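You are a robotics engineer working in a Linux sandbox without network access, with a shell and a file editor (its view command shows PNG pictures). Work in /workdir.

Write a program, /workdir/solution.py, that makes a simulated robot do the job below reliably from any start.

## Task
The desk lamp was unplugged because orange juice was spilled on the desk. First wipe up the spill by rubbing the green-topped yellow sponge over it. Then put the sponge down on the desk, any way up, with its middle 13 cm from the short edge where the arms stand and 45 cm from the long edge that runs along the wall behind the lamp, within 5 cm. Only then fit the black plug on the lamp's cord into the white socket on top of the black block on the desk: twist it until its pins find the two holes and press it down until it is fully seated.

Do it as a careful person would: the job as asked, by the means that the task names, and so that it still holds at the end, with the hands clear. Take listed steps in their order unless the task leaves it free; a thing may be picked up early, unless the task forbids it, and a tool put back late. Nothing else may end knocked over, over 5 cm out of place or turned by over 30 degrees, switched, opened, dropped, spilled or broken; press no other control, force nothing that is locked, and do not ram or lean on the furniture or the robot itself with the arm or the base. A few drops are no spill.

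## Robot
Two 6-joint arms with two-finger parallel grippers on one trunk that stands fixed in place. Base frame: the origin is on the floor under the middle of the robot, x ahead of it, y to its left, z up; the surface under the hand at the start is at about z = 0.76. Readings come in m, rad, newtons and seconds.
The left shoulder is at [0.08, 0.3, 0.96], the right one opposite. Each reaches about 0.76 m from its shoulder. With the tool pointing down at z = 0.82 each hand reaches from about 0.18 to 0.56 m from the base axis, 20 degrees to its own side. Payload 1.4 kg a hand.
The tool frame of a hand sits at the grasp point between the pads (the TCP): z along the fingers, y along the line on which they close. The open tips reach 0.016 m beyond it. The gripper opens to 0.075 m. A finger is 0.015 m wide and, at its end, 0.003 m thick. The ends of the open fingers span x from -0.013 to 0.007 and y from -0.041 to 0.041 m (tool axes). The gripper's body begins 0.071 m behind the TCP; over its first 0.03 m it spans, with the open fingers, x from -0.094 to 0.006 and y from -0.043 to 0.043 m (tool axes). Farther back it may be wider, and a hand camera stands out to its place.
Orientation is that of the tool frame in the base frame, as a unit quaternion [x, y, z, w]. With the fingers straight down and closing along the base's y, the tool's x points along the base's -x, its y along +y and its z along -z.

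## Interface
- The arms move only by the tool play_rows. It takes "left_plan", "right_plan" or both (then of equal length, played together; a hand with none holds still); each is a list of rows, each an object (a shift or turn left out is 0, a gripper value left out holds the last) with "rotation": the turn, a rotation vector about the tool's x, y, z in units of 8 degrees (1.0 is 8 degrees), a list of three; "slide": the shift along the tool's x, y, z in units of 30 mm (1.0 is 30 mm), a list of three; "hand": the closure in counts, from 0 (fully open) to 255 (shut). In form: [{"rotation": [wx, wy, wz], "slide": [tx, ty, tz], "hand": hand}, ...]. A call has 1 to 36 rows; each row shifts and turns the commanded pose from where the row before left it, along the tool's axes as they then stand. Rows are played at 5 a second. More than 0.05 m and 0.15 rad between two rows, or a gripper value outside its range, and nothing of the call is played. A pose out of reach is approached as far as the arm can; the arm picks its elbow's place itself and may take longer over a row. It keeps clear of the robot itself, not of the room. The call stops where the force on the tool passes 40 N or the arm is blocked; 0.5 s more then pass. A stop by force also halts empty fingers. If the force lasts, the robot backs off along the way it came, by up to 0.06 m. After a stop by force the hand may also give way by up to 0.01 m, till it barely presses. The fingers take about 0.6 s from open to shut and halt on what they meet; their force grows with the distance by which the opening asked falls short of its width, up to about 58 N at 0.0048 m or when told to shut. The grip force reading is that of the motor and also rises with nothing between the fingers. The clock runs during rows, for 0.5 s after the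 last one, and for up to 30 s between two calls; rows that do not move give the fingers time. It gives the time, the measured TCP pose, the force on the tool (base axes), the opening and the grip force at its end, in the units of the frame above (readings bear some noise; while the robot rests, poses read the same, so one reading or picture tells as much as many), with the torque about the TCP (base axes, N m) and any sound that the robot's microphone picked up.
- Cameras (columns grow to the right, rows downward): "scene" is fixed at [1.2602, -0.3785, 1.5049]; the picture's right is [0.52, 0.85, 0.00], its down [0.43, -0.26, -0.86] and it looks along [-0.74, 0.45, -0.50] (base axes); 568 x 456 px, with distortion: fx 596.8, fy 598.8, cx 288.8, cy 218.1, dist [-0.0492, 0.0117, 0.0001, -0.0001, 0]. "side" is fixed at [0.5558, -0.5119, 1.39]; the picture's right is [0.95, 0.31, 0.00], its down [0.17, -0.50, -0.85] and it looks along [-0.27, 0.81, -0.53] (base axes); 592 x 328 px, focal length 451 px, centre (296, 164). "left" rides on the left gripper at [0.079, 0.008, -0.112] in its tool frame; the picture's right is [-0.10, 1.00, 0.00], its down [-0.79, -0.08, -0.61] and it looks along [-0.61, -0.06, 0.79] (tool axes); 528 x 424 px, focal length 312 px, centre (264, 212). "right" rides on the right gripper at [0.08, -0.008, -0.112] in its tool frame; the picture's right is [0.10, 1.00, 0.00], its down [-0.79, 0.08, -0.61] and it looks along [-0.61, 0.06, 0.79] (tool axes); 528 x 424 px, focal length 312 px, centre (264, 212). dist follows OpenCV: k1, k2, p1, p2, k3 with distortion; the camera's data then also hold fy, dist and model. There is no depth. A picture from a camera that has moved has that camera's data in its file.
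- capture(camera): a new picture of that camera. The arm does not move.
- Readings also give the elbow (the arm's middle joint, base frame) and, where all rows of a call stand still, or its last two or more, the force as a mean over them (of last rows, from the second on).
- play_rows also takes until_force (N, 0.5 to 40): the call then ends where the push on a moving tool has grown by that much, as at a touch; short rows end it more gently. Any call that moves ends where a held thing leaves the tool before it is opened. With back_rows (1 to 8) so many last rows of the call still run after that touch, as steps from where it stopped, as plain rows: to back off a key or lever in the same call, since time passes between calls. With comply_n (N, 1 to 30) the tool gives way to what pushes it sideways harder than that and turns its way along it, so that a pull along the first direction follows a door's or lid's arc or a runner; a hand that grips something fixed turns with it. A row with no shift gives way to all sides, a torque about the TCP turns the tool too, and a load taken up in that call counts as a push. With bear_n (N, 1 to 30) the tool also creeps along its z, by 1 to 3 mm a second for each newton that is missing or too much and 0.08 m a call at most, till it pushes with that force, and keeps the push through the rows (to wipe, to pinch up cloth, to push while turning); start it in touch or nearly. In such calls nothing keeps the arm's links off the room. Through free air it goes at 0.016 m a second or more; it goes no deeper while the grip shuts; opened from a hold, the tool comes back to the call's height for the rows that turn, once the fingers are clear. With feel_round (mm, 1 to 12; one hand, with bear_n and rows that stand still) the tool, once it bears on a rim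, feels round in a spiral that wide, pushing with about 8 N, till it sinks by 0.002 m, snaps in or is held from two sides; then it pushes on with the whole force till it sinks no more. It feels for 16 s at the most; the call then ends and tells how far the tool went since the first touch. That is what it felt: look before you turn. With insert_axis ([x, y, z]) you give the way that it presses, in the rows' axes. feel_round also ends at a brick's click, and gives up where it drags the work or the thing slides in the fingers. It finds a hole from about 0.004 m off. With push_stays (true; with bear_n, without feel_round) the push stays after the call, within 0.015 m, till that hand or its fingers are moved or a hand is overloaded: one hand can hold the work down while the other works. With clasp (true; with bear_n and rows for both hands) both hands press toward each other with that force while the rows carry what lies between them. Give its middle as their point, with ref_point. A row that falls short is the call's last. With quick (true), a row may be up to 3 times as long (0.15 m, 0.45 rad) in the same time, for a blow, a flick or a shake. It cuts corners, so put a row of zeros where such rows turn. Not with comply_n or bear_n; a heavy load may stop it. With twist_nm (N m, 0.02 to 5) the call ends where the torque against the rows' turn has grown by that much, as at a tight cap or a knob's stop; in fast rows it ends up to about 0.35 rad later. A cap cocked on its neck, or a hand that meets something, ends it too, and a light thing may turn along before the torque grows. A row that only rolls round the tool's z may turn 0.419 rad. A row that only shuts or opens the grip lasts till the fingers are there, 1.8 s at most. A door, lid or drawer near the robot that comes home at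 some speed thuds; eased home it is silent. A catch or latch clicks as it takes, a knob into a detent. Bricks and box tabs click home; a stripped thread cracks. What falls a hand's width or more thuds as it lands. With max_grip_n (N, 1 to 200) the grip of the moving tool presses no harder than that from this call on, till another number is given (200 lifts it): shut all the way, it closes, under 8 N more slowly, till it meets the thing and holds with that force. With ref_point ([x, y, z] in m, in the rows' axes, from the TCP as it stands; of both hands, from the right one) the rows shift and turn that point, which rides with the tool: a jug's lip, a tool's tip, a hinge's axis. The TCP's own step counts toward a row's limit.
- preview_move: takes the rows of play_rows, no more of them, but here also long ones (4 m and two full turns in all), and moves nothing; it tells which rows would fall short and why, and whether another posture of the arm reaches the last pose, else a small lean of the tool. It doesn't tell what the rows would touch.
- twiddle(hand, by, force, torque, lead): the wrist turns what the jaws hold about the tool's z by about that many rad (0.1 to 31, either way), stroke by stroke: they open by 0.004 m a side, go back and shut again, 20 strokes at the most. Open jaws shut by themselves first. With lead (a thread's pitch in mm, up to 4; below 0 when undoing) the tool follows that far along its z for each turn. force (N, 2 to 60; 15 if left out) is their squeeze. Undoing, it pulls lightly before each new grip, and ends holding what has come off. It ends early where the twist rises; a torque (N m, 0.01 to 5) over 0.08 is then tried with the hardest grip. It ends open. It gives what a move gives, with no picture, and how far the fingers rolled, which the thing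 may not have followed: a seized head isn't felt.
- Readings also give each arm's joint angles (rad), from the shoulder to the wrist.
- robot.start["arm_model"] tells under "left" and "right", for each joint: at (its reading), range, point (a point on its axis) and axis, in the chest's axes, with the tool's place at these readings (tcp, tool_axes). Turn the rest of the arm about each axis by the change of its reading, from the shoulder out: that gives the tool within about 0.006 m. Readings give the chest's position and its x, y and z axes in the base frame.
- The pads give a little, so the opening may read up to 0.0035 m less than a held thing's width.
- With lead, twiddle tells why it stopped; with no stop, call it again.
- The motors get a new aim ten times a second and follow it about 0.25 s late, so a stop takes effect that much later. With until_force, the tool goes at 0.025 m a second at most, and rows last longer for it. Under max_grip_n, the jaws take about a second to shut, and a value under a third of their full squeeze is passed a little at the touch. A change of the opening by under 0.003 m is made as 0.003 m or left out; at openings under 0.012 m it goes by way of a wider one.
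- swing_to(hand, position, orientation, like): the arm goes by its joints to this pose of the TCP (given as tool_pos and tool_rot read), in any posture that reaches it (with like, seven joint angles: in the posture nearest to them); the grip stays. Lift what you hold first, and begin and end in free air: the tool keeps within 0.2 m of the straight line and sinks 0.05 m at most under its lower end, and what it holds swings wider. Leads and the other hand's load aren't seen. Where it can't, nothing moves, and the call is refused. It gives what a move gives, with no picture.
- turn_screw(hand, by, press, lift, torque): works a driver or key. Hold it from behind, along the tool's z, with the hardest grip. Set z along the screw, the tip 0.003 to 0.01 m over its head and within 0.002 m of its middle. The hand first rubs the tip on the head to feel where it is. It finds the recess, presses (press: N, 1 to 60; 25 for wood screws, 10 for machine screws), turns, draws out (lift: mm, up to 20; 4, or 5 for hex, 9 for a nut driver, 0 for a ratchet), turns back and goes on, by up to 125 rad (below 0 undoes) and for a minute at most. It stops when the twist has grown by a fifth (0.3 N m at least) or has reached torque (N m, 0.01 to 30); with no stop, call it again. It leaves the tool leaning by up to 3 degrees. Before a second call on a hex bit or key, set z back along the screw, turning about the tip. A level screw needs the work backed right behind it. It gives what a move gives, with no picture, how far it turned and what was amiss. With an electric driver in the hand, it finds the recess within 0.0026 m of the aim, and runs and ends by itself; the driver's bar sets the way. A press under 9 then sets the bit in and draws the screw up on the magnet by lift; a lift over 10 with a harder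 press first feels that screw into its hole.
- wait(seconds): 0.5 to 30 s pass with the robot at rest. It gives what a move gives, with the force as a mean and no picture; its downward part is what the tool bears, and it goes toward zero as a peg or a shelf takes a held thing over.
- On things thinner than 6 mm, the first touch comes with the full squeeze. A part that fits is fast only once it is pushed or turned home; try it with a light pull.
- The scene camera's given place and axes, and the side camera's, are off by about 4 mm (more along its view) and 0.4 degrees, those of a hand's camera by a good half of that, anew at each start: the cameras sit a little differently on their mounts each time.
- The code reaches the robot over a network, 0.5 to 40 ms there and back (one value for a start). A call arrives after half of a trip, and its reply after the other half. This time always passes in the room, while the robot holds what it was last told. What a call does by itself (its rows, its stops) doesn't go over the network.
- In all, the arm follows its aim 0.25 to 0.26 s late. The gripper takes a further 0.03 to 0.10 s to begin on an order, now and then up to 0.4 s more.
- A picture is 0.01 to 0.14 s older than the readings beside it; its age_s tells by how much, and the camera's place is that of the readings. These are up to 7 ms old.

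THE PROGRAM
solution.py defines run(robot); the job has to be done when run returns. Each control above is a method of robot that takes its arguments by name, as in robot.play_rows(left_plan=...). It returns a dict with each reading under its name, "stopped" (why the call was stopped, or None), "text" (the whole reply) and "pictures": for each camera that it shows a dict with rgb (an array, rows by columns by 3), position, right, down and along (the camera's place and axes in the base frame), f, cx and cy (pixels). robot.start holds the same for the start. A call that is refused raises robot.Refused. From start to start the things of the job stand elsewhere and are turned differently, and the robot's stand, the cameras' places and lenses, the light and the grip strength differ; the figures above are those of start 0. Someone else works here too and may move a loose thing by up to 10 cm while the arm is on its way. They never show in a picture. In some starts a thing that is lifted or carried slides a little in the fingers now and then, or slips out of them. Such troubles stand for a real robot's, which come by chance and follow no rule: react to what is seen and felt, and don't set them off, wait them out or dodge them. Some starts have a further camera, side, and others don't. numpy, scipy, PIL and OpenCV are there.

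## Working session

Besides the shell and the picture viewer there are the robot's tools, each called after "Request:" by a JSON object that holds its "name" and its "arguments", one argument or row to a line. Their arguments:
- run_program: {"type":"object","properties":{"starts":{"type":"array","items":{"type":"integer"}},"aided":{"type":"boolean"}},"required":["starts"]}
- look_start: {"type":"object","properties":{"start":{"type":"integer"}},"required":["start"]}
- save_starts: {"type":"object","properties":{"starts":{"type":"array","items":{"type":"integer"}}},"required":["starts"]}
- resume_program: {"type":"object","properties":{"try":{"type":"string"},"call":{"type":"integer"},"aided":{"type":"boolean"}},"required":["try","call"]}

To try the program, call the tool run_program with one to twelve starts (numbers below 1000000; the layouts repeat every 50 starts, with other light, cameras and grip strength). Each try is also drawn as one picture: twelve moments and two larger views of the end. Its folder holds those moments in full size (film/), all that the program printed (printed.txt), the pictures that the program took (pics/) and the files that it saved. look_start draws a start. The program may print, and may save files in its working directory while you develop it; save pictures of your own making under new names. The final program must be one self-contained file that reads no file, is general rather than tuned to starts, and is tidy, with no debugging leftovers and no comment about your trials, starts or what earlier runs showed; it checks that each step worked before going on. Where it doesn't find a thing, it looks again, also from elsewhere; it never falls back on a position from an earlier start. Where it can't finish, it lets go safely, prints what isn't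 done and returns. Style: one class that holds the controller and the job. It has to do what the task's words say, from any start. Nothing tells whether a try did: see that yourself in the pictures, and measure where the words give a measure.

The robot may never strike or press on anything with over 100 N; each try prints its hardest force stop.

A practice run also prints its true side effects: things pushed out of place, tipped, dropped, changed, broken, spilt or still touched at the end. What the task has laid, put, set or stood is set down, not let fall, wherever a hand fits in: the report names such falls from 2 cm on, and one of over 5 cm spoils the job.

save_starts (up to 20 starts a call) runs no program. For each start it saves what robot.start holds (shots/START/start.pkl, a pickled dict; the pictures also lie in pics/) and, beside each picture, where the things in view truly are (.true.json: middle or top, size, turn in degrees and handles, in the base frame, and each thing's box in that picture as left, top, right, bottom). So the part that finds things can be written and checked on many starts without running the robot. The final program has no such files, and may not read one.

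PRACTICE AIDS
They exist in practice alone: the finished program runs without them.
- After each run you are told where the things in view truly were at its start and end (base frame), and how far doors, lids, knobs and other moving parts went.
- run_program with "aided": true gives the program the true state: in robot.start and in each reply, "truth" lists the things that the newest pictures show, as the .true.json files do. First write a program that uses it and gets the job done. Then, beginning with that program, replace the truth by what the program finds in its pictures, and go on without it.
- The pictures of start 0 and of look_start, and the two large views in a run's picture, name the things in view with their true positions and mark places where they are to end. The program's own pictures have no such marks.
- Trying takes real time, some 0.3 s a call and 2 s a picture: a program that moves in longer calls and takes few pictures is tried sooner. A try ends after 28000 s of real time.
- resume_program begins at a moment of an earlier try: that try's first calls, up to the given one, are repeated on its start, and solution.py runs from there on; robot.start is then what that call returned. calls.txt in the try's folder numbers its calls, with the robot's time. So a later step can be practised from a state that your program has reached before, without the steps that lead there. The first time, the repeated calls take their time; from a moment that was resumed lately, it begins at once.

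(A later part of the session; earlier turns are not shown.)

```bash
cd /workdir && cat src/n_look.py src/o_room.py src/p_sponge.py
```

```text
    # ------------------------------------------------- looking and calibrating

    def place(self, view):
        """Put a hand camera's view where the calibration says that it was."""
        view.tool = p, axes = self.displaced(*view.read, view.joints, self.joint_error)
        shift, turn = self.mount[self.side]
        view.p = p + axes @ (shift + self.camera_error[:3])
        view.axes = axes @ rot(self.camera_error[3:]) @ turn

    def look(self):
        view = make_view(self.robot.capture(camera=self.side)["pictures"][self.side], self.gains[self.side])
        shift, turn = self.mount[self.side]
        axes = view.axes @ turn.T
        view.read, view.joints = (view.p - axes @ shift, axes), self.read_joints()
        view.opening, view.marks = self.opening(), None
        self.place(view)
        mask_hand(view, view.tool, view.opening, 4)
        self.views.append(view)
        return view

    def look_from(self, target, swing, lean, height):
        """Picture a place, as nearly as the arm can from the side and slant that are asked."""
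        options = product((1.0, 0.75, 0.5, 0.25, 0.0), np.arange(0, 60, 5))
        for share, extra in sorted(options, key=lambda option: option[1] + 40 * (1 - option[0])):
            axes = leaning(self.radial(target) + np.radians(swing * share), np.radians(min(lean + extra, 60)))
            gaze, camera = axes @ GAZE, axes @ self.mount[self.side][0]
            p = target - gaze * (target[2] - height - camera[2]) / gaze[2] - camera
            if self.margin(p, axes) > 0.15 and self.wall_room(p, axes) > 0.005:
                break
        else:
            return None
        self.travel(p, axes, opening=FULL_OPENING)
        self.rest(1)
        return self.look()

    def wall_room(self, p, axes):
        """How far the wrist stays from the wall."""
        if self.socket is None:
            return np.ones(np.shape(p)[:-1])
        return WALL_BEHIND_SOCKET - WRIST_RADIUS - (p - axes @ WRIST_TO_TCP - self.socket) @ heading(self.desk_azimuth + np.pi / 2)

    def mark_socket(self, view, guess, span):
        view.marks = socket_marks(view, guess, span)
        return view.marks is not None

    def fingertips(self):
        """The tips of the open fingers, with the pixels at which most views show them."""
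        (shift, turn), first = self.mount[self.side], self.first_views[self.side]
        camera, tips = Record(**{**vars(first), "p": shift, "axes": turn}), []
        wide = [first] + [view for view in self.views if view.opening > FULL_OPENING - 0.001]
        for tip in FINGERTIPS:
            found = [find_fingertip(view, project(camera, tip)) for view in wide[:20]]
            found = np.reshape([pixel for pixel in found if pixel is not None], (-1, 2))
            if len(found) >= 2 and np.median(abs(found - np.median(found, 0))) < 1:
                tips.append((tip, np.median(found, 0)))
        return tips

    def calibrate(self):
        """Fit the joints' and the camera's errors to all views of the socket and of the fingertips."""
        marked = [view for view in self.views if view.marks]
        spread = np.r_[np.radians([1, 1, 1, 3, 3, 3]), [0.003] * 3, np.radians([0.3] * 3)]
        tips = self.fingertips()

        def misfit(x):
            self.joint_error, self.camera_error = np.split(x[:12] * spread, 2)
            parts = [x[:12], x[15:]]
            for view, play in zip(marked, x[15:].reshape(-1, 3)):
                self.place(view)
                parts.append(socket_misfit(view, view.marks, np.r_[x[12:14], SOCKET_Z] + 0.001 * play, x[14]))
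            p, axes = marked[0].tool
            parts += [(project(marked[0], p + axes @ tip) - pixel) / 0.5 for tip, pixel in tips]
            return np.concatenate(parts)

        start = np.r_[np.r_[self.joint_error, self.camera_error] / spread, self.socket[:2], self.desk_azimuth,
                      np.zeros(3 * len(marked))]
        scale = np.r_[np.ones(12), 0.003, 0.003, 0.02, np.ones(3 * len(marked))]
        fit = least_squares(misfit, start, x_scale=scale, loss="soft_l1", f_scale=2.0, max_nfev=25)
        misfit(fit.x)
        self.socket, self.desk_azimuth = np.r_[fit.x[12:14], SOCKET_Z], fit.x[14]
        for view in self.views:
            self.place(view)
        return fit

    def find_socket(self, candidates):
        """Look at the likely places until one shows the socket, then at that from several sides."""
        for guess, swing in product(candidates, (0, 30)):
            view = self.look_from(guess, swing, 15, 0.94)
            if view and self.mark_socket(view, guess, 0.06):
                break
        else:
            raise GiveUp("the socket was not found")
        holes = on_plane(view, view.marks.holes, SOCKET_Z)
        self.socket = holes.mean(0)
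        self.desk_azimuth = self.radial(guess) + wrap(azimuth_of(holes[1] - holes[0]) - self.radial(guess), np.pi)
        self.calibrate()
        for swing, lean in ((-35, 30), (0, 45), (55, 40), (25, 15)):
            view = self.look_from(self.socket, swing, lean, 0.91)
            if view and self.mark_socket(view, self.socket, 0.03):
                self.calibrate()
        if sum(view.marks is not None for view in self.views) < 2:
            raise GiveUp("the socket could not be measured")

    def choose_arm(self, socket):
        """Take the arm that is nearer to the socket, and draw the other one back."""
        nearer, idle = sorted(SIDES, key=lambda side: np.linalg.norm(socket - self.shoulder(side)))
        self.side = idle
        self.park()
        self.side = nearer

    def park(self):
        self.travel(self.shoulder() + [0.23, 0.0, 0.03], leaning(0.0, 0.0), SAFE_Z + 0.05)

    # -------------------------------------------------------------------- room

    def desk_axes(self):
        """Along the desk away from the arms, and across it toward the wall."""
        return heading(self.desk_azimuth), heading(self.desk_azimuth + np.pi / 2)

    def fixed_views(self):
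        return [view for name, view in self.first_views.items() if name not in SIDES]

    def fresh_views(self):
        """New pictures from the fixed cameras."""
        return [make_view(self.robot.capture(camera=name)["pictures"][name], self.gains[name])
                for name in self.first_views if name not in SIDES]

    def find_corner(self):
        """Measure where the desk's short edge meets the long edge by the wall."""
        along, across = self.desk_axes()
        origin = np.r_[self.socket[:2], DESK_Z]
        beside = np.r_[np.linspace(-0.28, -0.09, 35), np.linspace(0.11, 0.22, 25)]
        for target in (origin - 0.3 * along - 0.3 * across, origin - 0.3 * along, origin - 0.15 * along):
            self.look_from(target, 0, 0, 0.99)
            views = self.views + self.fixed_views()
            long = edge_distance(views, origin, across, np.outer(beside, along), (0.04, 0.3))
            short = edge_distance(views, origin, -along, np.outer(np.linspace(-0.5, 0.03, 60), across), (0.1, 0.6))
            if long and short:
                self.corner = origin + long * across - short * along
                return
        raise GiveUp("the desk's edges were not found")

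    def map_desk(self):
        """Keep how far each place on the desk is from bulky things other than the socket and the sponge."""
        along, across = self.desk_axes()
        points = level_grid(self.corner + 0.35 * (along - across) + 0.005 * UP, 0.35, 0.005, self.desk_azimuth)
        bulky = bulky_things(self.views + self.fixed_views(), points) & (self.block_distance(points) > 0.05)
        bulky &= box_distance(points, self.sponge.middle, self.sponge.yaw, SPONGE_SIZE / 2) > 0.04
        self.bulky = 0.005 * cv2.distanceTransform((~bulky).astype(np.uint8), cv2.DIST_L2, 3)

    def block_distance(self, points):
        rise = (SOCKET_Z - DESK_Z) * UP
        return np.minimum(box_distance(points, self.socket - rise, self.desk_azimuth, rise + [PLATE_HALF, PLATE_HALF, 0]),
                          box_distance(points, self.socket - 1.16 * rise, self.desk_azimuth, rise + [BLOCK_HALF, BLOCK_HALF, 0]))

    def room_distance(self, points, sponge=True):
        """How far points are from the wall and from what stands on the desk, the plug aside."""
        along, across = self.desk_axes()
        cells = np.clip(np.rint(np.stack([(points - self.corner) @ along, (points - self.corner) @ across + 0.7]) / 0.005), 0, 140)
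        beside = self.bulky[tuple(cells.astype(int))]
        distances = [np.hypot(beside, np.maximum(points[..., 2] - DESK_Z - BULKY_HEIGHT, 0)), self.block_distance(points),
                     WALL_BEHIND_SOCKET - (points - self.socket) @ across]
        if sponge:
            distances.append(box_distance(points, self.sponge.middle, self.sponge.yaw, SPONGE_SIZE / 2))
        return np.min(distances, 0)

    @staticmethod
    def hand_balls(p, axes, opening, load):
        """The centres and radii of balls that cover the fingers, what they hold, and the hand at these poses."""
        finger = FINGER_BALLS + [0.0, opening / 2, 0.0, 0.0]
        balls = np.vstack([finger, finger * [1, -1, 1, 1]] + [load] * (load is not None) + [HAND_BALLS])
        return np.asarray(p)[..., None, :] + balls[:, :3] @ np.swapaxes(axes, -1, -2), balls[:, 3]

    def clearance(self, p, axes, opening, sponge=True, plug=False, load=None):
        """How far the hand stays from the room; its fingers may come down to the desk."""
        centres, radii = self.hand_balls(p, axes, opening, load)
        distance = self.room_distance(centres, sponge)
        above = centres[..., 2] - DESK_Z + 0.008 * (np.arange(len(radii)) < 2 * len(FINGER_BALLS))
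        if plug and self.plug is not None:
            distance = np.minimum(distance, box_distance(centres, np.r_[middle_of(self.plug)[:2], DESK_Z], 0.0, [0.025, 0.025, 0.09]))
        return np.minimum((np.minimum(distance, above) - radii).min(-1), self.wall_room(p, axes))

    # -------------------------------------------------------- sponge and spill

    def find_sponge(self, guess):
        """Look for the sponge where it was last thought to be, then wherever the other cameras show it."""
        for attempt, swing in enumerate((0, -40, 30, 0, -40, 30)):
            view = self.look_from([guess[0], guess[1], DESK_Z], swing, 0, 0.99 if attempt % 3 == 0 else 0.96)
            sponge = view and fit_sponge(view, guess, 0.13)
            if sponge:
                self.sponge = sponge
                return view
            guess = sponge_candidates([*filter(None, [view]), *self.fresh_views()])[attempt // 4][0]
        raise GiveUp("the sponge was not found")

    def sponge_goal(self):
        along, across = self.desk_axes()
        return self.corner + GOAL_FROM_SHORT_EDGE * along - GOAL_FROM_LONG_EDGE * across + UP * SPONGE_SIZE[2] / 2

    def best_azimuth(self, places, lean, near):
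        """The azimuth in which the hand, holding the sponge, best reaches all of these places, and its merit."""
        azimuths = self.radial(places[0]) + np.radians(np.arange(-90, 91, 10))
        axes = leaning(azimuths, lean)[:, None]
        merit = np.minimum(self.margin(places, axes) / 0.25, self.clearance(places, axes, 0.05, False, True) / 0.015)
        merit = np.minimum(merit.min(1), 1.0) - 0.05 * abs(wrap(azimuths - near)) - 0.1 * abs(azimuths - azimuths[9])
        return azimuths[merit.argmax()], merit.max()

    def plan_sponge(self, errands):
        """The pose in which to take the sponge by its long sides so that the hand also reaches these places."""
        plans = []
        for flip, lean, shift in product((0.0, np.pi), np.radians(np.arange(0, 51, 5)), (0.0, 0.012)):
            azimuth = self.sponge.yaw + flip
            axes = leaning(azimuth, lean)
            offset = UP * (0.016 * np.cos(lean) - 0.005) - heading(azimuth) * (0.01 * np.sin(lean) + shift)
            way = self.sponge.middle + offset + np.outer([0.0, 1.0], 0.02 * UP - 0.05 * axes[:, 2])
            merits = [self.margin(way, axes).min() / 0.2, self.clearance(way, axes, FULL_OPENING, False, True).min() / 0.012]
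            for place in errands:
                nearer = np.r_[place[:2], way[0, 2]] - heading(self.radial(place)) * (0.01 * np.sin(lean) + shift)
                merits.append(self.best_azimuth(nearer[None], lean, self.radial(place))[1])
            plans.append((min(*merits, 1.0) + 0.2 * min(merits[0], 1.0) - 0.15 * abs(lean - 0.45) - 8 * shift, flip, lean, offset))
        _, flip, lean, offset = max(plans, key=lambda plan: plan[0])
        return Record(azimuth=self.sponge.yaw + flip, lean=lean, offset=offset)

    def take_sponge(self, errands):
        """Pick the sponge up; tell how it sits in the hand."""
        for attempt in range(6):
            if attempt:
                self.find_sponge(self.sponge.middle)
            plan = self.plan_sponge(errands)
            axes = leaning(plan.azimuth, plan.lean)
            self.travel(self.sponge.middle + plan.offset + 0.02 * UP - 0.05 * axes[:, 2], axes, opening=FULL_OPENING, within=0.005)
            seen = fit_sponge(self.look(), self.sponge.middle, 0.05)
            if seen is None or np.linalg.norm(seen.middle - self.sponge.middle) > 0.02:
                continue
            turn = wrap(seen.yaw - plan.azimuth, np.pi)
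            self.sponge, axes, self.lead = seen, rot(UP * turn) @ axes, np.zeros(6)
            p = seen.middle + rot(UP * turn) @ plan.offset
            if self.approach(p + 0.018 * UP - 0.022 * axes[:, 2], axes, [0.005 * UP - 0.01 * axes[:, 2]], 0.003):
                seen = fit_sponge(self.look(), seen.middle, 0.03)
                if seen is not None and np.linalg.norm(seen.middle - self.sponge.middle) > 0.008:
                    continue
                if self.approach(p, axes, [], 0.004):
                    self.grip(0.0, max_grip_n=SPONGE_GRIP)
                    if 0.02 < self.opening() < 0.064:
                        p, axes = self.pose()
                        return Record(lean=plan.lean, middle=axes.T @ (self.sponge.middle - p) * [1, 0, 1])
            self.let_go(back=0.04 * UP)
        raise GiveUp("the sponge could not be picked up")

    def holding(self):
        return self.opening() > 0.015

    def bring_sponge(self, hold, middle, axes):
        """Carry the sponge low over the desk and lower it onto a place; tell whether it is still in the hand."""
        p = middle - axes @ hold.middle
        arrived = self.travel(p + 0.012 * UP, axes, p[2] + 0.018, SPONGE_BALLS, step=0.02)
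        self.sponge.middle = np.r_[(self.pose()[0] + self.pose()[1] @ hold.middle)[:2], middle[2]]
        return arrived and self.follow([self.bearing(self.as_read(p, axes), hold.middle, -2 * UP)] * 2, 0.008) and self.holding()

    def wipe(self, hold, juice, force):
        """Rub the sponge to and fro over the juice; tell whether it stayed in the hand."""
        middle = np.r_[(juice.min(0) + juice.max(0))[:2] / 2, DESK_Z + SPONGE_SIZE[2] / 2]
        around = middle + 0.03 * heading(np.arange(4) * np.pi / 2)
        azimuth, _ = self.best_azimuth(around, hold.lean, azimuth_of(self.pose()[1][:, 1]) - np.pi / 2)
        axes, frame = leaning(azimuth, hold.lean), rot(UP * azimuth)
        local = (juice - middle) @ frame
        low, high = local.min(0), local.max(0)
        along = (low[0] + high[0]) / 2 + max((high[0] - low[0]) / 2 - 0.02, 0.012) * np.array([-1, 1])
        across = (low[1] + high[1]) / 2 + max((high[1] - low[1]) / 2 + 0.005, 0.03) * np.array([-1, 1, -1])
        stops = [self.free_for_sponge(middle + frame @ [lane, side, 0.0], middle, azimuth) for lane in along for side in across]
        if not self.bring_sponge(hold, stops[0], axes):
            return False
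        depth = 0.003
        for stroke in (stops[:3], stops[3:], stops[:3], stops[3:]):
            poses = [self.as_read(stop - axes @ hold.middle - depth * UP, axes) for stop in stroke]
            rubbed = self.follow([self.bearing(pose, hold.middle, -force * UP) for pose in poses], 0.015)
            self.sponge.middle = np.r_[(self.pose()[0] + self.pose()[1] @ hold.middle)[:2], middle[2]]
            if not (rubbed and self.holding()):
                return False
            depth += np.clip(0.0005 * (force - self.force()[2]), -0.002, 0.002)
        return True

    def free_for_sponge(self, stop, middle, azimuth):
        """The place nearest to the end of a stroke at which the sponge touches neither the block nor the plug."""
        for share in np.linspace(1, 0, 11):
            place = middle + share * (stop - middle)
            rim = sponge_corners(place, azimuth)[::2]
            rim = np.vstack([rim, (rim[:, None] + rim[None]).reshape(-1, 3) / 2])
            beside_plug = self.plug is None or box_distance(middle_of(self.plug), place, azimuth, SPONGE_SIZE * [0.5, 0.5, 9]) > 0.025
            if self.room_distance(rim, sponge=False).min() > 0.006 and beside_plug:
                break
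        return place

    def put_sponge_down(self, hold):
        """Set the sponge down where it belongs and let go of it."""
        goal = self.sponge_goal()
        azimuth, _ = self.best_azimuth(goal[None], hold.lean, azimuth_of(self.pose()[1][:, 1]) - np.pi / 2)
        self.bring_sponge(hold, goal, leaning(azimuth, hold.lean))

    def look_for_juice(self, place, half, least):
        """The points of the desk round a place that are wet."""
        along, across = self.desk_axes()
        points = level_grid([place[0], place[1], DESK_Z], half, 0.002, self.desk_azimuth)
        views = [self.look_from(points[len(points) // 2, len(points) // 2], swing, 0, 0.99) for swing in (-25, 25)]
        views = [*filter(None, views), *self.fresh_views()]
        allowed = ((points - self.corner) @ along > 0.008) & (self.room_distance(points, sponge=False) > 0.008)
        return find_juice(views, points, allowed, self.sponge, least)

    def clean_up(self):
        """Wipe until the desk looks dry, and leave the sponge in its place."""
        along, across = self.desk_axes()
        for place in (self.sponge.middle, self.socket - 0.1 * along - 0.2 * across, self.socket - 0.3 * across):
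            juice = self.look_for_juice(place, 0.2, 0.001)
            if len(juice):
                break
        else:
            raise GiveUp("the spill was not found")
        spill, wipes = juice.mean(0), 0
        for _ in range(8):
            hold = self.take_sponge([self.sponge_goal(), juice.mean(0)] if len(juice) else [self.sponge_goal()])
            if len(juice) == 0 or self.wipe(hold, juice, 5.0 + 2.0 * wipes):
                wipes += len(juice) > 0
                self.put_sponge_down(hold)
            self.let_go(back=0.04 * UP)
            self.find_sponge(self.sponge.middle)
            if len(juice) and wipes:
                juice = self.look_for_juice(spill, 0.13, 0.00012 * wipes ** 2)
            if len(juice) == 0 and np.linalg.norm(self.sponge.middle - self.sponge_goal()) < 0.025:
                return
        raise GiveUp("juice is left on the desk" if len(juice) else "the sponge is not in its place")
```

```bash
cd /workdir && cat src/q_plan.py src/r_plug.py src/s_fit.py src/t_job.py
```

```text
    # ------------------------------------------------------ planning for the plug

    def pick_merit(self, plug, grasps):
        """For each grasp, how well the hand can take the plug so; 1 is with room to spare, below 0 it cannot."""
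        p, axes = tool_at(plug.face, plug.axes, grasps)
        before = p - APPROACH * axes[..., 2]
        way = np.stack([p, before, before + 0.04 * UP])
        merit = np.minimum(self.margin(np.stack([p, before, p + 0.04 * UP]), axes).min(0) / 0.18, 1.0)
        for opening in np.unique(grasps.opening):
            same = (grasps.opening == opening) & (merit > -1)
            merit[same] = np.minimum(merit[same], self.clearance(way[:, same], axes[same], opening).min(0) / 0.01)
        return merit - np.minimum(cord_pinch(p, axes, plug.cord) / 0.025, 0.8)

    def socket_axes(self, flip):
        return rot(UP * (self.desk_azimuth + flip * np.pi))

    @staticmethod
    def way_off(axes):
        """The step that takes the open fingers off the upright plug and out from under its cord."""
        return 0.012 * UP - 0.028 * unit(axes[..., 2] * [1, 1, 0])

    def socket_merit(self, grasps):
        """For each grasp, how well the hand can fit the plug, and which way round; by its ring it only goes half in."""
        merits, gap = [], np.outer(np.where(grasps.neck, 0.0, 0.011), UP)
        for flip in (0, 1):
            p, axes = tool_at(self.socket + gap, self.socket_axes(flip), grasps)
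            reach = self.margin(np.stack([p, p + 0.045 * UP - gap]), axes).min(0) / 0.18
            room = np.minimum(self.clearance(p, axes, 0.036) + 0.006 * ~grasps.neck, self.wall_room(p + self.way_off(axes), axes) + 0.006)
            aside = abs(wrap(azimuth_of(axes[..., 1]) - np.pi / 2 - self.radial(self.socket)))
            merits.append(np.minimum(np.minimum(reach, room / 0.006), 1.0) - 0.08 * aside)
        return np.max(merits, 0), np.argmax(merits, 0)

    def plan_plug(self, plug, grasps, fitting):
        """The best of these grasps both for taking the plug and for fitting it, and its merit."""
        taking = self.pick_merit(plug, grasps)
        merit = (np.minimum(taking, fitting) + 0.1 * (taking + fitting - 2)
                 - 0.25 * abs(grasps.lean - 0.9) - 0.1 * ~grasps.neck)
        return merit.argmax(), merit.max()

    def better_places(self, plug, grasps, fitting):
        """Poses on the desk to which the plug could be moved, with the merit of going on from each."""
        along, across = self.desk_axes()
        onward, middle = unit(along + 0.4 * across), middle_of(plug)
        upright = moved_plug(plug, 0.0, rotvec(rot(UP * azimuth_of(np.cross(UP, onward))) @ plug.axes.T))
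        turns = np.radians(np.arange(-180, 180, 15))
        attitudes = [(plug, 0.1 * abs(turns)), (upright, 0.1 + 0.2 * abs(np.sin(turns)))]
        spots = [self.socket - back * along - out * across for back, out in ((0.12, 0.1), (0.08, 0.15), (0.02, 0.15))]
        good = np.nonzero(fitting > 0.3)[0][::2]
        places = []
        for spot, (attitude, costs) in product(spots + [middle] * int(self.room_distance(middle) > 0.025), attitudes):
            ring = [resting_plug(spot, rot(turn * UP) @ attitude.axes, onward) for turn in turns]
            merits = np.maximum([self.plan_plug(place, pick(grasps, good), fitting[good])[1] for place in ring], -1.0)
            merits = (merits + minimum_filter1d(merits, 3, mode="wrap")) / 2 - costs
            for place, merit in zip(ring, merits):
                place.merit = merit - 0.5 * np.linalg.norm(place.face - plug.face) - 0.3 * max(-place.axes[:, 2] @ onward, 0.0)
            places += ring
        return places

    def plan_shift(self, places, holds, taking):
        """The best of these holds for moving the plug, the place to move it to, and the merit of the plan."""
        plans = []
        for place in places:
            ease = np.minimum(taking, self.pick_merit(Record(face=place.face, axes=place.axes, cord=place.face[None]), holds))
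            ease -= 0.1 * abs(np.sin(holds.lean) - 0.8)
            merit = min(ease.max() + 0.15, 0.75) + 3 * min(ease.max() - 0.15, 0.0) + place.merit - 0.75
            plans.append((merit, pick(holds, ease.argmax()), place))
        return max(plans, key=lambda plan: plan[0])

    def shift_holds(self, plug):
        """The holds, of any slant, by which the plug is best taken off the desk, and their merits."""
        holds = plug_grasps(range(25, 91, 5), range(-110, 111, 10), 6)
        taking = self.pick_merit(plug, holds)
        keep = np.argsort(-taking)[:400:2]
        return pick(holds, keep), taking[keep]

    # --------------------------------------------------------- finding the plug

    def measure_plug(self, guess, floor):
        """Picture a place from several sides and fit the plug that rests there; None if there is none."""
        views, raised, plug = [], floor > DESK_Z, None
        for swing, lean, height in ((-40, 20, 0.92), (40, 20, 0.92), (0, 45, 0.9), (-35, 50, 0.89), (35, 50, 0.89)):
            views += filter(None, [self.look_from(guess, swing, lean, height + 0.02 * raised)])
            if len(views) < 2:
                continue
            if not raised:
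                points = level_grid([guess[0], guess[1], floor], 0.05, 0.003)
                guess = plug_candidates([*map(self.over_desk, views)], points, self.room_distance(points + 0.02 * UP) > 0.004, 1)[0][0]
            starts = search_plug(views, guess, 0.036 if raised else 0.015, floor) + [plug] * (plug is not None)
            fits = [fit_plug(views, start, [0.01] * 3 + [0.3] * 3 + [0.0004], play=0.0012) for start in starts]
            plug = max(fits, key=lambda fit: fit.match)
            roll_plug(views, plug, lambda pins: -abs(pins[:, 2]))
            resting = abs(plug.face[2] - floor - rest_height(plug.axes)) < 0.008
            if len(views) >= 3 and (plug.match < 0.42 or plug.match > 0.62 and plug.sure > 0.4 and resting):
                break
        if len(views) < 2 or plug.match < 0.5:
            return None
        plug.cord = trace_cord(views, plug, self.desk_axes()[0])
        return plug

    def over_desk(self, view):
        """The part of a view that has the desk behind it, and not the socket."""
        along, across = self.desk_axes()
        pixels = np.moveaxis(np.indices(view.clear.shape)[::-1], 0, -1)[::4, ::4] + 1.5
        points = on_plane(view, pixels, DESK_Z) - self.corner
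        keep = (points @ along > 0.003) & (points @ across < -0.003)
        for z in (DESK_Z, SOCKET_Z - 0.01):
            keep &= self.block_distance(on_plane(view, pixels, z)) > 0.002
        return Record(**{**vars(view), "clear": view.clear * cv2.resize(keep.astype(np.float32), view.clear.shape[::-1])})

    def plug_spots(self, views):
        """Places on the desk where the views show something like the plug, best first."""
        along, across = self.desk_axes()
        points = level_grid(self.corner + 0.3 * (along - across), 0.29, 0.004, self.desk_azimuth)
        allowed = (self.room_distance(points + 0.02 * UP) > 0.004) & (np.linalg.norm(points - self.socket, axis=-1) < 0.36)
        spots = plug_candidates([self.over_desk(view) for view in views], points, allowed, 5)
        spots = [(spot, value + 0.15 * search_plug(views[:1], spot, 0.015, DESK_Z)[0].score) for spot, value in spots]
        return sorted(spots, key=lambda spot: -spot[1])

    def plug_guesses(self):
        """Places where the plug may rest, each with the height of what it rests on."""
        along, across = self.desk_axes()
        if self.plug is not None and self.block_distance(middle_of(self.plug) * [1, 1, 0] + DESK_Z * UP) > 0.01:
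            yield np.r_[middle_of(self.plug)[:2], DESK_Z + 0.026], DESK_Z
        for swing, target in ((0, -0.14 * across), (35, -0.04 * across), (-35, -0.2 * across)):
            views = [*filter(None, [self.look_from(self.socket - 0.05 * along + target, swing, 0, 0.99)]), *self.fresh_views()]
            white, weight = gather(views, level_grid(self.socket, 0.036, 0.002, self.desk_azimuth), whiteness)
            if white.sum() < 0.8 * weight.sum() and self.plug is not None:
                yield self.socket + 0.02 * UP, SOCKET_Z
            for guess, _ in self.plug_spots(views)[:2]:
                yield guess, DESK_Z

    def find_plug(self):
        for guess, floor in self.plug_guesses():
            plug = self.measure_plug(guess, floor)
            if plug:
                self.plug = plug
                return plug
        raise GiveUp("the plug was not found")

    def plug_in_socket(self):
        """The plug if it stands in the socket, with the gap that is left under its face; else None."""
        views = [*filter(None, (self.look_from(self.socket + 0.01 * UP, swing, 60, 0.87) for swing in (25, -10)))]
        seen = [*filter(None, (measure_gap(view, self.socket, self.desk_azimuth) for view in views))]
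        if not seen:
            return None
        plug = max(seen, key=lambda plug: plug.match)
        plug.gap, plug.faces = np.mean([each.gap for each in seen]), [plug.face] * len(views)
        plug.cord = trace_cord(views, plug, self.desk_axes()[0])
        return plug

    # ---------------------------------------------------------- moving the plug

    def refit_plug(self, plug, span):
        """The plug's pose by one more picture from close by, or None if it is no longer there."""
        view = self.look()
        shifts = [np.zeros(3)] + [span * sign * view.axes[:, k] for k in (0, 1) for sign in (-1, 1)]
        fits = [fit_plug([view], moved_plug(plug, shift), [0.002] * 3 + [0.03] * 3 + [0.0001], expected=plug) for shift in shifts]
        fit = max(fits, key=lambda fit: fit.score)
        if fit.match > 0.4:
            return Record(**{**vars(plug), **vars(fit)})
        body = project(view, plug.face + np.outer(np.linspace(0.004, 0.034, 8), plug.axes[:, 2]))
        return plug if sample(wood_of(view), body).mean() < 0.2 else None

    def take_plug(self, plug, grasp):
        """Close the fingers on the plug; give its pose in the tool's frame, or None."""
        p, axes = tool_at(plug.face, plug.axes, grasp)
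        self.travel(p - APPROACH * axes[:, 2], axes, opening=grasp.opening, within=0.004)
        self.lead, back = np.zeros(6), -0.012 * axes[:, 2]
        for short in (0.02, 0.0, 0.0, None):
            plug = self.refit_plug(plug, 0.003)
            if plug is None:
                break
            p, axes = tool_at(plug.face, plug.axes, grasp)
            if short is None or np.linalg.norm((p - self.pose()[0]) @ axes / [0.002, 0.004, 0.003]) < 1:
                self.grip(0.0, max_grip_n=200)
                if abs(self.opening() - grasp.width) > 0.005:
                    break
                p, axes = self.pose()
                hold = Record(face=(plug.face - p) @ axes, axes=axes.T @ plug.axes, swell=plug.swell)
                return moved_plug(hold, -middle_of(hold) * [0, 1, 0])
            if not self.approach(p - short * axes[:, 2], axes, [back], 0.002):
                break
        self.let_go(grasp.opening)
        return None

    @staticmethod
    def carrying(hold, face, axes):
        """Where the tool has to be for the plug that it holds to have this pose."""
        tool = axes @ hold.axes.T
        return face - tool @ hold.face, tool

    def held(self, hold):
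        """The pose of the plug in the hand, in the base frame."""
        p, axes = self.pose()
        return Record(face=p + axes @ hold.face, axes=axes @ hold.axes)

    def carry_plug(self, hold, p, axes):
        """Take the plug to a pose of the tool, no higher than need be; tell whether it is still in the hand."""
        arrived = self.travel(p, axes, DESK_Z + 0.06, PLUG_BALLS, step=0.02) and self.rest(1)
        self.plug = self.held(hold)
        return arrived and self.holding()

    def inspect_plug(self, hold, rolls):
        """Measure how the plug sits in the hand, with the bare desk behind it; None if it is lost."""
        along, across = self.desk_axes()
        p = self.socket - 0.06 * along - 0.13 * across + 0.03 * UP
        leans = np.radians(np.arange(0, 61, 5))
        axes = leaning(self.radial(p), leans)
        axes = axes[np.minimum(self.margin(p, axes), 0.2).argmax()]
        if not self.carry_plug(hold, p, axes):
            return None
        view = self.look()
        return Record(**vars(fit_held_plug([view], hold, rolls)), view=view)

    def lay_plug(self, hold, place, opening):
        """Set the held plug down on the desk and let go of it."""
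        p, axes = self.carrying(hold, place.face, place.axes)
        if self.carry_plug(hold, p + 0.015 * UP, axes):
            self.lead = np.zeros(6)
            self.approach(p + 0.004 * UP, axes, [0.011 * UP], 0.003)
            self.follow([(self.aim[self.side][0] - 0.006 * UP, self.aim[self.side][1])] * 2, 0.004)
            self.plug = self.held(hold)
        self.let_go(opening)

    # --------------------------------------------------------- fitting the plug

    def hover(self, hold, holes, axes, height, within):
        """Hold the plug with its pins so high above the holes, coming from above."""
        aside = 0.008 * heading(self.radial(holes) - np.pi / 2)
        p, tool = self.carrying(hold, holes + (PIN_LENGTH + height) * UP, axes)
        return self.approach(p, tool, [0.015 * UP, 0.015 * UP + aside, 0.015 * UP], within) and self.holding()

    def sight(self, hold, socket):
        """Picture the held plug over the socket: its seat in the hand, the socket, and the way from the holes to the pins' tips."""
        view = self.look()
        seen = fit_held_plug([view], hold, [0.0])
        if np.linalg.norm(tips_of(seen) - tips_of(hold)) > 0.0035 and seen.match > 0.4:
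            hold = seen
        self.plug = self.held(hold)
        socket = track_socket(mask_plug(view, self.plug.face, self.plug.axes), socket.middle, socket.azimuth) or socket
        return hold, socket, tips_of(self.plug) - socket.middle

    def twist_down(self, hold, force, twist):
        """Bear straight down on the plug, and twist it to and fro."""
        (p, axes), point = self.read_pose(), middle_of(hold)
        turns = [rot(UP * twist * share) @ axes for share in (0, 1, -1, 1, -1, 0, 0)]
        return self.follow([self.bearing((p + (axes - turned) @ point, turned), point, -force * UP) for turned in turns], 0.015, 0.05)

    def seek_holes(self, hold, flip):
        """Set the pins down on the socket, here and there, until they sink in; give the plug's seat in the hand, or None."""
        socket, self.lead = Record(middle=self.socket, azimuth=self.desk_azimuth), np.zeros(6)
        axes, drift = self.socket_axes(flip), np.zeros(3)
        if not (self.carry_plug(hold, *self.carrying(hold, socket.middle + 0.045 * UP, axes))
                and self.hover(hold, socket.middle, axes, 0.012, 0.002)):
            return None
        hold, socket, _ = self.sight(hold, socket)
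        for reach, bearing, turn in SEARCH_PATTERN:
            aside = reach * heading(self.desk_azimuth + bearing)
            if not self.hover(hold, socket.middle + aside - drift, rot(UP * turn) @ axes, 0.005, 0.001):
                return None
            self.follow([(self.aim[self.side][0] - 0.0075 * UP, self.aim[self.side][1])] * 2, 0.004)
            self.twist_down(hold, 6.0, 0.08)
            self.twist_down(hold, 12.0, 0.04)
            self.bear(middle_of(hold), -2.0 * UP)
            if not self.holding():
                return None
            hold, socket, off = self.sight(hold, socket)
            if off[2] < -0.004 and np.linalg.norm(off[:2]) < 0.006:
                return hold
            drift = limited(drift + 0.6 * (off - aside) * [1, 1, 0], 0.003)
        return None

    def press_home(self, hold, forces):
        """Press the plug down, harder with each stroke, until it snaps in."""
        for force in forces:
            self.bear(middle_of(hold), -force * UP, *[3] * (force > 20), quick=force > 20)
            if "snap" in self.state["text"] or not self.holding():
                break

    def fit_held(self, hold, grasp):
        """Put the plug that is in the hand into the socket, and let go of it there; tell whether it got there."""
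        for rolls in ((0, -15, 15, -30, 30), range(-90, 90, 15)):
            hold = self.holding() and self.inspect_plug(hold, np.radians(rolls))
            merit, flip = self.socket_merit(as_grasps(hold, grasp)) if hold else ([-1.0], None)
            if merit[0] < -0.5:
                break
            seated = self.seek_holes(hold, flip[0])
            if seated:
                self.press_home(seated, PRESSES if grasp.neck else PRESSES[:1])
                self.let_go(grasp.opening + 0.008, self.way_off(self.pose()[1]))
                return True
        return False

    def press_again(self, plug):
        """Take the plug that stands in the socket by its neck and press it home."""
        grasps = plug_grasps(range(25, 86, 5), (), 10)
        aside = abs(wrap(azimuth_of((plug.axes @ grasps.axes)[..., 1]) - np.pi / 2 - self.radial(self.socket)))
        grasp = pick(grasps, (self.pick_merit(plug, grasps) - 0.2 * aside - 0.2 * abs(grasps.lean - 0.7)).argmax())
        hold = self.take_plug(plug, grasp)
        if hold:
            self.twist_down(hold, 12.0, 0.03)
            self.press_home(hold, PRESSES)
            self.let_go(grasp.opening + 0.008, self.way_off(self.pose()[1]))

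    def bring_plug(self, grasps, fitting):
        """Take the plug to the socket, or else to a pose from which that is easier; tell whether it is in the socket."""
        plug = self.find_plug()
        best, merit = self.plan_plug(plug, grasps, fitting)
        grasp, place = pick(grasps, best), None
        if merit < 0.45:
            shift = self.plan_shift(self.better_places(plug, grasps, fitting), *self.shift_holds(plug))
            if shift[0] > merit + 0.1:
                merit, grasp, place = shift
        if merit < -1.0:
            raise GiveUp("the plug lies where the hand cannot take it")
        hold = self.take_plug(plug, grasp)
        if hold is None:
            return False
        if place is None and self.fit_held(hold, grasp):
            return True
        if self.holding():
            place = place or self.plan_shift(self.better_places(plug, grasps, fitting), as_grasps(hold, grasp), np.ones(1))[2]
            self.lay_plug(hold, place, grasp.opening)
        return False

    def plug_in(self):
        """Fit the plug into the socket, until the pictures show no gap under it."""
        grasps = plug_grasps(range(25, 86, 5), range(25, 71, 5), 5)
        fitting = self.socket_merit(grasps)[0]
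        grasps, fitting = pick(grasps, fitting > -0.2), fitting[fitting > -0.2]
        if len(fitting) == 0:
            raise GiveUp("the socket is out of reach")
        plug = None
        for _ in range(14):
            if plug:
                self.press_again(plug)
            elif not self.bring_plug(grasps, fitting):
                continue
            plug = self.plug_in_socket()
            if plug and plug.gap < 0.002:
                return
        raise GiveUp("the plug is not fully seated" if plug else "the plug is not in the socket")

    # --------------------------------------------------------------- whole job

    def survey(self):
        """Find the socket, which also calibrates the arm, and then the other things of the job."""
        views = list(self.first_views.values())
        sponge = sponge_candidates(views)[0][0]
        sockets = sorted((place for place, _ in socket_candidates(views)), key=lambda place: np.linalg.norm(place - sponge) > 0.45)
        self.choose_arm(sockets[0])
        self.find_socket(sockets)
        self.find_sponge(sponge)
        self.find_corner()
        self.map_desk()
        self.find_plug()

    def run(self):
        steps = [("look the desk over", self.survey), ("wipe up the spill and put the sponge away", self.clean_up),
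                 ("fit the plug", self.plug_in)]
        try:
            while steps:
                steps[0][1]()
                steps.pop(0)
            print("The job is done.")
        except (GiveUp, self.robot.Refused) as trouble:
            print(f"Not done: {'; '.join(name for name, _ in steps)} ({trouble}).")
        self.park()
```

```bash
cd /workdir && cat dev/full.py dev/devtools.py dev/rep.py dev/build.sh; cat /tmp/t36.py; cat /tmp/t12.py; ls /tmp/*.py | head -60
```

```text
class Full(Dev):
    def find_plug(s):
        p=super().find_plug(); t=s.thing('lamp plug'); a=p.axes
        s.say('plug',p.face*1000,'tilt %.0f pins %.0f match %.2f sure %.2f n%d'%(np.degrees(np.arccos(min(a[2,2],1))),np.degrees(azimuth_of(a[:,0]))%180,p.match,p.sure,len(p.faces)),t and (t['centre'],t.get('yaw'),t.get('tilt'))); return p
    def plan_shift(s,*a):
        r=super().plan_shift(*a); s.say('shift %.2f'%r[0],r[2].face*1000,'tilt %.0f'%np.degrees(np.arccos(min(r[2].axes[2,2],1)))); return r
    def take_plug(s,plug,g):
        s.say('take',g.neck,'%.0f'%np.degrees(g.lean),'merit %.2f'%s.pick_merit(plug,pick(g,np.newaxis))[0]); s.note(plug=vars(plug),grasp=vars(g))
        h=super().take_plug(plug,g); s.show('took' if h else 'MISSED'); 
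        if h: s.note(hold=vars(h))
        return h
    def inspect_plug(s,hold,rolls):
        h=super().inspect_plug(hold,rolls)
        if h: s.say('inspect',(h.face-hold.face)*1000,np.degrees(rotvec(hold.axes.T@h.axes)),'%.2f'%h.match); s.note(hold={k:v for k,v in vars(h).items() if k!='view'})
        else: s.show('LOST')
        return h
    def sight(s,hold,socket):
        r=super().sight(hold,socket); s.show('sight off %s slip %d track %d'%(r[2]*1000,r[0] is not hold,r[1] is not socket)); return r
    def bear(s,point,force,*a,**k):
        r=super().bear(point,force,*a,**k)
        if -force[2]>14: s.say('  press %.0f'%-force[2],s.state[s.side+'_wrist_force'])
        return r
    def lay_plug(s,*a): super().lay_plug(*a); s.show('laid')
    def plug_in_socket(s):
        p=super().plug_in_socket(); s.show('gap %s'%(p and '%.1f match %.2f'%(p.gap*1000,p.match))); return p
    def find_sponge(s,g):
        v=super().find_sponge(g); t=s.thing('sponge'); s.say('sponge',s.sponge.middle*1000,'%.0f'%np.degrees(s.sponge.yaw),t and (t['centre'],t.get('yaw'),t.get('tilt'))); return v
    def take_sponge(s,e):
        h=super().take_sponge(e); s.show('took sponge','sponge'); return h
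    def wipe(s,*a):
        r=super().wipe(*a); s.show('wiped %s'%r,'sponge'); return r
    def put_sponge_down(s,h): super().put_sponge_down(h); s.show('put goal %s'%(s.sponge_goal()*1000),'sponge')
    def look_for_juice(s,*a):
        j=super().look_for_juice(*a); s.say('juice %.1f cm2'%(len(j)*0.04),j.mean(0)*1000 if len(j) else ''); return j
    def clean_up(s):
        if not SKIP_WIPE: super().clean_up()
SKIP_WIPE=False
def run(robot):
    d=Full(robot)
    try: d.run()
    finally: d.save()

import pickle, time
np.set_printoptions(precision=1,suppress=True,linewidth=200,floatmode='fixed')
class Tap:
    """Records every reply, for offline replay."""
    def __init__(s,robot): s.robot=robot; s.start=robot.start; s.Refused=robot.Refused; s.log=[]; s.truth=robot.start.get('truth')
    def __getattr__(s,name):
        def call(**k):
            r=getattr(s.robot,name)(**k); s.log.append((name,k,r)); s.truth=r.get('truth') or s.truth
            if r.get('stopped') or 'out of reach' in r['text'] or 'heard' in r['text']:
                s.say('  !',(r.get('stopped') or '')[:70],[l[:60] for l in r['text'].split('\n') if 'reach' in l or 'heard' in l])
            return r
        return call
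    def say(s,*a):
        open('trace.txt','a').write('%3d '%len(s.log)+' '.join(str(x) for x in a)+'\n')
class Dev(LampJob):
    def __init__(s,robot): super().__init__(Tap(robot)); s.say=s.robot.say
    def show(s,tag='',what='lamp plug'):
        r=s.state; k=s.side; p,R=s.pose(); t=s.thing(what)
        s.say(tag,'p',p*1000,'az %.0f lean %.0f'%(np.degrees(azimuth_of(R[:,1]))-90,np.degrees(np.arccos(-R[2,2]))),'F',r[k+'_wrist_force'],'w',r[k+'_grip_width'],t and (t['centre'],t.get('yaw'),t.get('tilt')))
    def thing(s,n):
        for t in s.robot.truth or []:
            if t['name']==n: return t
    def note(s,**k): s.robot.log.append(('note',k,s.state))
    def save(s): pickle.dump((s.robot.start,s.robot.log,dict(joint_error=s.joint_error,camera_error=s.camera_error,socket=s.socket,desk_azimuth=s.desk_azimuth,corner=s.corner,bulky=s.bulky,sponge=s.sponge)),open('log.pkl','wb'))
def prep(d):
    V=list(d.first_views.values()); sp=sponge_candidates(V)[0][0]
    C=[c for c,_ in socket_candidates(V) if np.linalg.norm(c-sp)<0.45]
    d.choose_arm(C[0]); d.find_socket(C); d.find_sponge(sp); d.find_corner(); d.map_desk()
def resumed(robot,run,upto):
    """Dev only: a job object with the calibration and commanded poses of an earlier run."""
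    start,log,cal=pickle.load(open('/workdir/runs/%s/log.pkl'%run,'rb'))
    now=robot.start
    class R:
        def __init__(s): s.start=start; s.Refused=robot.Refused
        def __getattr__(s,n): return getattr(robot,n)
    d=Dev(R()); vars(d).update(cal); d.notes=[]; n=0
    d.side=min(SIDES,key=lambda side:np.linalg.norm(d.socket-d.shoulder(side)))
    for name,k,r in log:
        if name=='note': d.notes.append(k); continue
        n+=1
        if n>upto: break
        if name=='play_rows':
            d.state=r
            for side in SIDES:
                p,A=d.aim[side]
                for row in k.get(side+'_plan',[]):
                    p,A=p+A@np.array(row['slide'])*0.03,A@rot(np.array(row['rotation'])*np.radians(8))
                d.aim[side]=(p,A)
                if side+'_plan' in k and (r['stopped'] or 'out of reach' in r['text']): d.aim[side]=d.read_pose(side)
    d.robot.truth=now.get('truth')
    return d
import sys,glob,re
# rep.py RUN [starts...] : compact traces
run=sys.argv[1]; want=sys.argv[2:]
for r in sorted(glob.glob(f'/workdir/runs/{run}_start*'),key=lambda r:int(r.split('start')[1])):
    n=r.split('start')[1]; L=open(r+'/trace.txt').read().split('\n') if glob.glob(r+'/trace.txt') else []
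    if n in want:
        print('==',n); print('\n'.join(re.sub(r'\s+',' ',l).replace(', None','').replace('[ ','[')[:175] for l in L))
    elif not want:
        out=[]
        for l in L:
            w=l.split()
            if len(w)<2: continue
            k=w[1]
            if k=='!': out.append('snap' if 'snap' in l else 'thud' if 'thud' in l else '!reach' if 'reach' in l else '!blocked' if 'blocked' in l else '!force' if 'force' in l else '!'+l[-50:])
            elif k=='juice': out.append('J'+w[2])
            elif k=='wiped': out.append('W' if w[2]=='True' else 'wipe-lost')
            elif k=='plug': out.append('P(t%s m%s)'%(re.search(r'tilt (\S+)',l)[1],re.search(r'match (\S+)',l)[1]))
            elif k=='take': out.append('take(%s%s %s)'%('' if w[2]=='True' else 'ring',w[3],w[5]))
            elif k=='sight': out.append('s(%s%s)'%(','.join('%.0f'%float(x) for x in re.search(r'off \[(.*?)\]',l)[1].split()),' slip' if 'slip 1' in l else ''))
            elif k=='press': out.append('p'+w[2])
            elif k=='gap': out.append('gap'+w[2])
            elif k=='shift': out.append('shift'+w[2])
            elif k=='took' and w[2]=='sponge': out.append('S')
            elif k in('MISSED','LOST','laid','put','PIVOT'): out.append(k)
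        print(n,':',' '.join(out),'| calls',L[-2].split()[0] if len(L)>1 else '')
#!/bin/bash
cd /workdir; cat src/[a-y]_*.py dev/devtools.py dev/$1.py > solution.py; python3 -m py_compile solution.py
import sys,re; sys.path.insert(0,'/workdir/dev')
from off import *
S=load(); np.set_printoptions(precision=3,suppress=True)
chest,out=pickle.load(open('/workdir/runs/036_start1/prev.pkl','rb')); print(chest)
d=S.LampJob(Fake(1)); D=[]
for P,A,t in out:
    m=re.search(r"\(row (\d+): the arm would meet the robot's (\w+)",t)
    lean=np.degrees(np.arccos(np.clip(-A[2,2],-1,1))); az=np.degrees(S.azimuth_of(A[:,1]))-90
    if not m: print('y%.2f z%.2f l%.0f a%.0f'%(P[0,1],P[0,2],lean,az),'free to %.2f'%P[-1,0],'' if 'fall short' not in t else t[t.index('('):][:50],end=' | '); continue
    p=P[int(m[1])-1]
    if int(m[1])==1: continue
    c,r=d.hand_balls(p,A,0.075,None); k=(c[:,0]-r).argmin(); w=p-A@S.WRIST_TO_TCP
    D.append((p,A)); print('\ny%.2f z%.2f l%.0f a%.0f'%(p[1],p[2],lean,az),'x %.2f'%p[0],'ball',k,c[k]-[r[k],0,0],'wrist',w,end=' ')
pickle.dump(D,open('/tmp/body.pkl','wb'))
import sys; sys.path.insert(0,'/workdir/dev')
from off import *
import time
S=load(); np.set_printoptions(precision=2,suppress=True,linewidth=200)
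LY={12:-61,16:-51,31:-67,36:-58,37:-55,41:-66,18:98,29:129,32:145,39:90,40:150,43:111,46:92,47:127}
G=S.plug_grasps(range(25,86,5),range(25,71,5),5)
def setup(s):
    d=S.LampJob(Fake(s)); T=truth(s); d.side='right' if s==7 else 'left'
    d.socket=np.r_[T['desk socket']['centre'][:2],S.SOCKET_Z]; d.desk_azimuth=np.radians(T['desk socket']['yaw']); ex,ey=d.desk_axes(); d.corner=np.r_[d.socket[:2],0.76]-0.33*ex+0.07*ey
    B=np.zeros((141,141),np.uint8); B[66:107,54:75]=1; d.bulky=0.005*cv2.distanceTransform(1-B,cv2.DIST_L2,3)
    d.sponge=S.Record(middle=d.sponge_goal(),yaw=0.0); t=T['lamp plug']
    A=S.rot(S.UP*np.radians(t['yaw']))
    if s in LY: A=S.rot(S.UP*np.radians(LY[s]-90))@S.rot([np.radians(t['tilt']),0,0])
    face=np.array(t['centre'])-0.0105*A[:,2]; plug=S.Record(face=face,axes=A)
    plug.cord=S.resting_plug(S.middle_of(plug),A,S.unit((d.corner+0.593*ex-0.03*ey-face)*[1,1,0])).cord
    return d,plug
def desc(d,plug): 
    a=plug.axes; return 'at %s tilt %.0f points %.0f pins %.0f'%((plug.face-d.socket)[:2],np.degrees(np.arccos(np.clip(a[2,2],-1,1))),np.degrees(S.azimuth_of(-a[:,2])),np.degrees(S.azimuth_of(a[:,0]))%180)
if __name__=='__main__':
  for s in [int(a) for a in sys.argv[1:]] or range(50):
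    d,plug=setup(s)
    t0=time.process_time(); fit,flip=d.socket_merit(G); k=fit>-0.2; g=S.pick(G,k); fit=fit[k]
    i,m=d.plan_plug(plug,g,fit)
    line=f"{s}{'L' if s in LY else ''} {m:.2f} {'' if g.neck[i] else 'ring'} {np.degrees(g.lean[i]):.0f}"
    if m<0.45:
        line='\n'+line+' r %.2f '%np.linalg.norm((d.socket-d.shoulder())[:2])+desc(d,plug)
        H,tk=d.shift_holds(plug); mm,h,pl=d.plan_shift(d.better_places(plug,g,fit),H,tk)
        line+=f" -> {mm:.2f} take {tk.max():.2f}/{d.pick_merit(plug,S.pick(h,np.newaxis))[0]:.2f} th {np.degrees(h.lean):.0f} {'' if h.neck else 'ring'} {desc(d,pl)} after {d.plan_plug(pl,g,fit)[1]:.2f} {time.process_time()-t0:.1f}s\n"
    print(line,end=' | ')
/tmp/a.py
/tmp/b.py
/tmp/crop.py
/tmp/e_plug_old.py
/tmp/fm.py
/tmp/rect.py
/tmp/rect2.py
/tmp/sol.py
/tmp/t1.py
/tmp/t10.py
/tmp/t11.py
/tmp/t12.py
/tmp/t2.py
/tmp/t20.py
/tmp/t21.py
/tmp/t22.py
/tmp/t23.py
/tmp/t24.py
/tmp/t25.py
/tmp/t26.py
/tmp/t27.py
/tmp/t3.py
/tmp/t30.py
/tmp/t31.py
/tmp/t32.py
/tmp/t33.py
/tmp/t34.py
/tmp/t35.py
/tmp/t36.py
/tmp/t4.py
/tmp/t5.py
/tmp/t6.py
/tmp/t7.py
/tmp/t8.py
/tmp/t9.py
```

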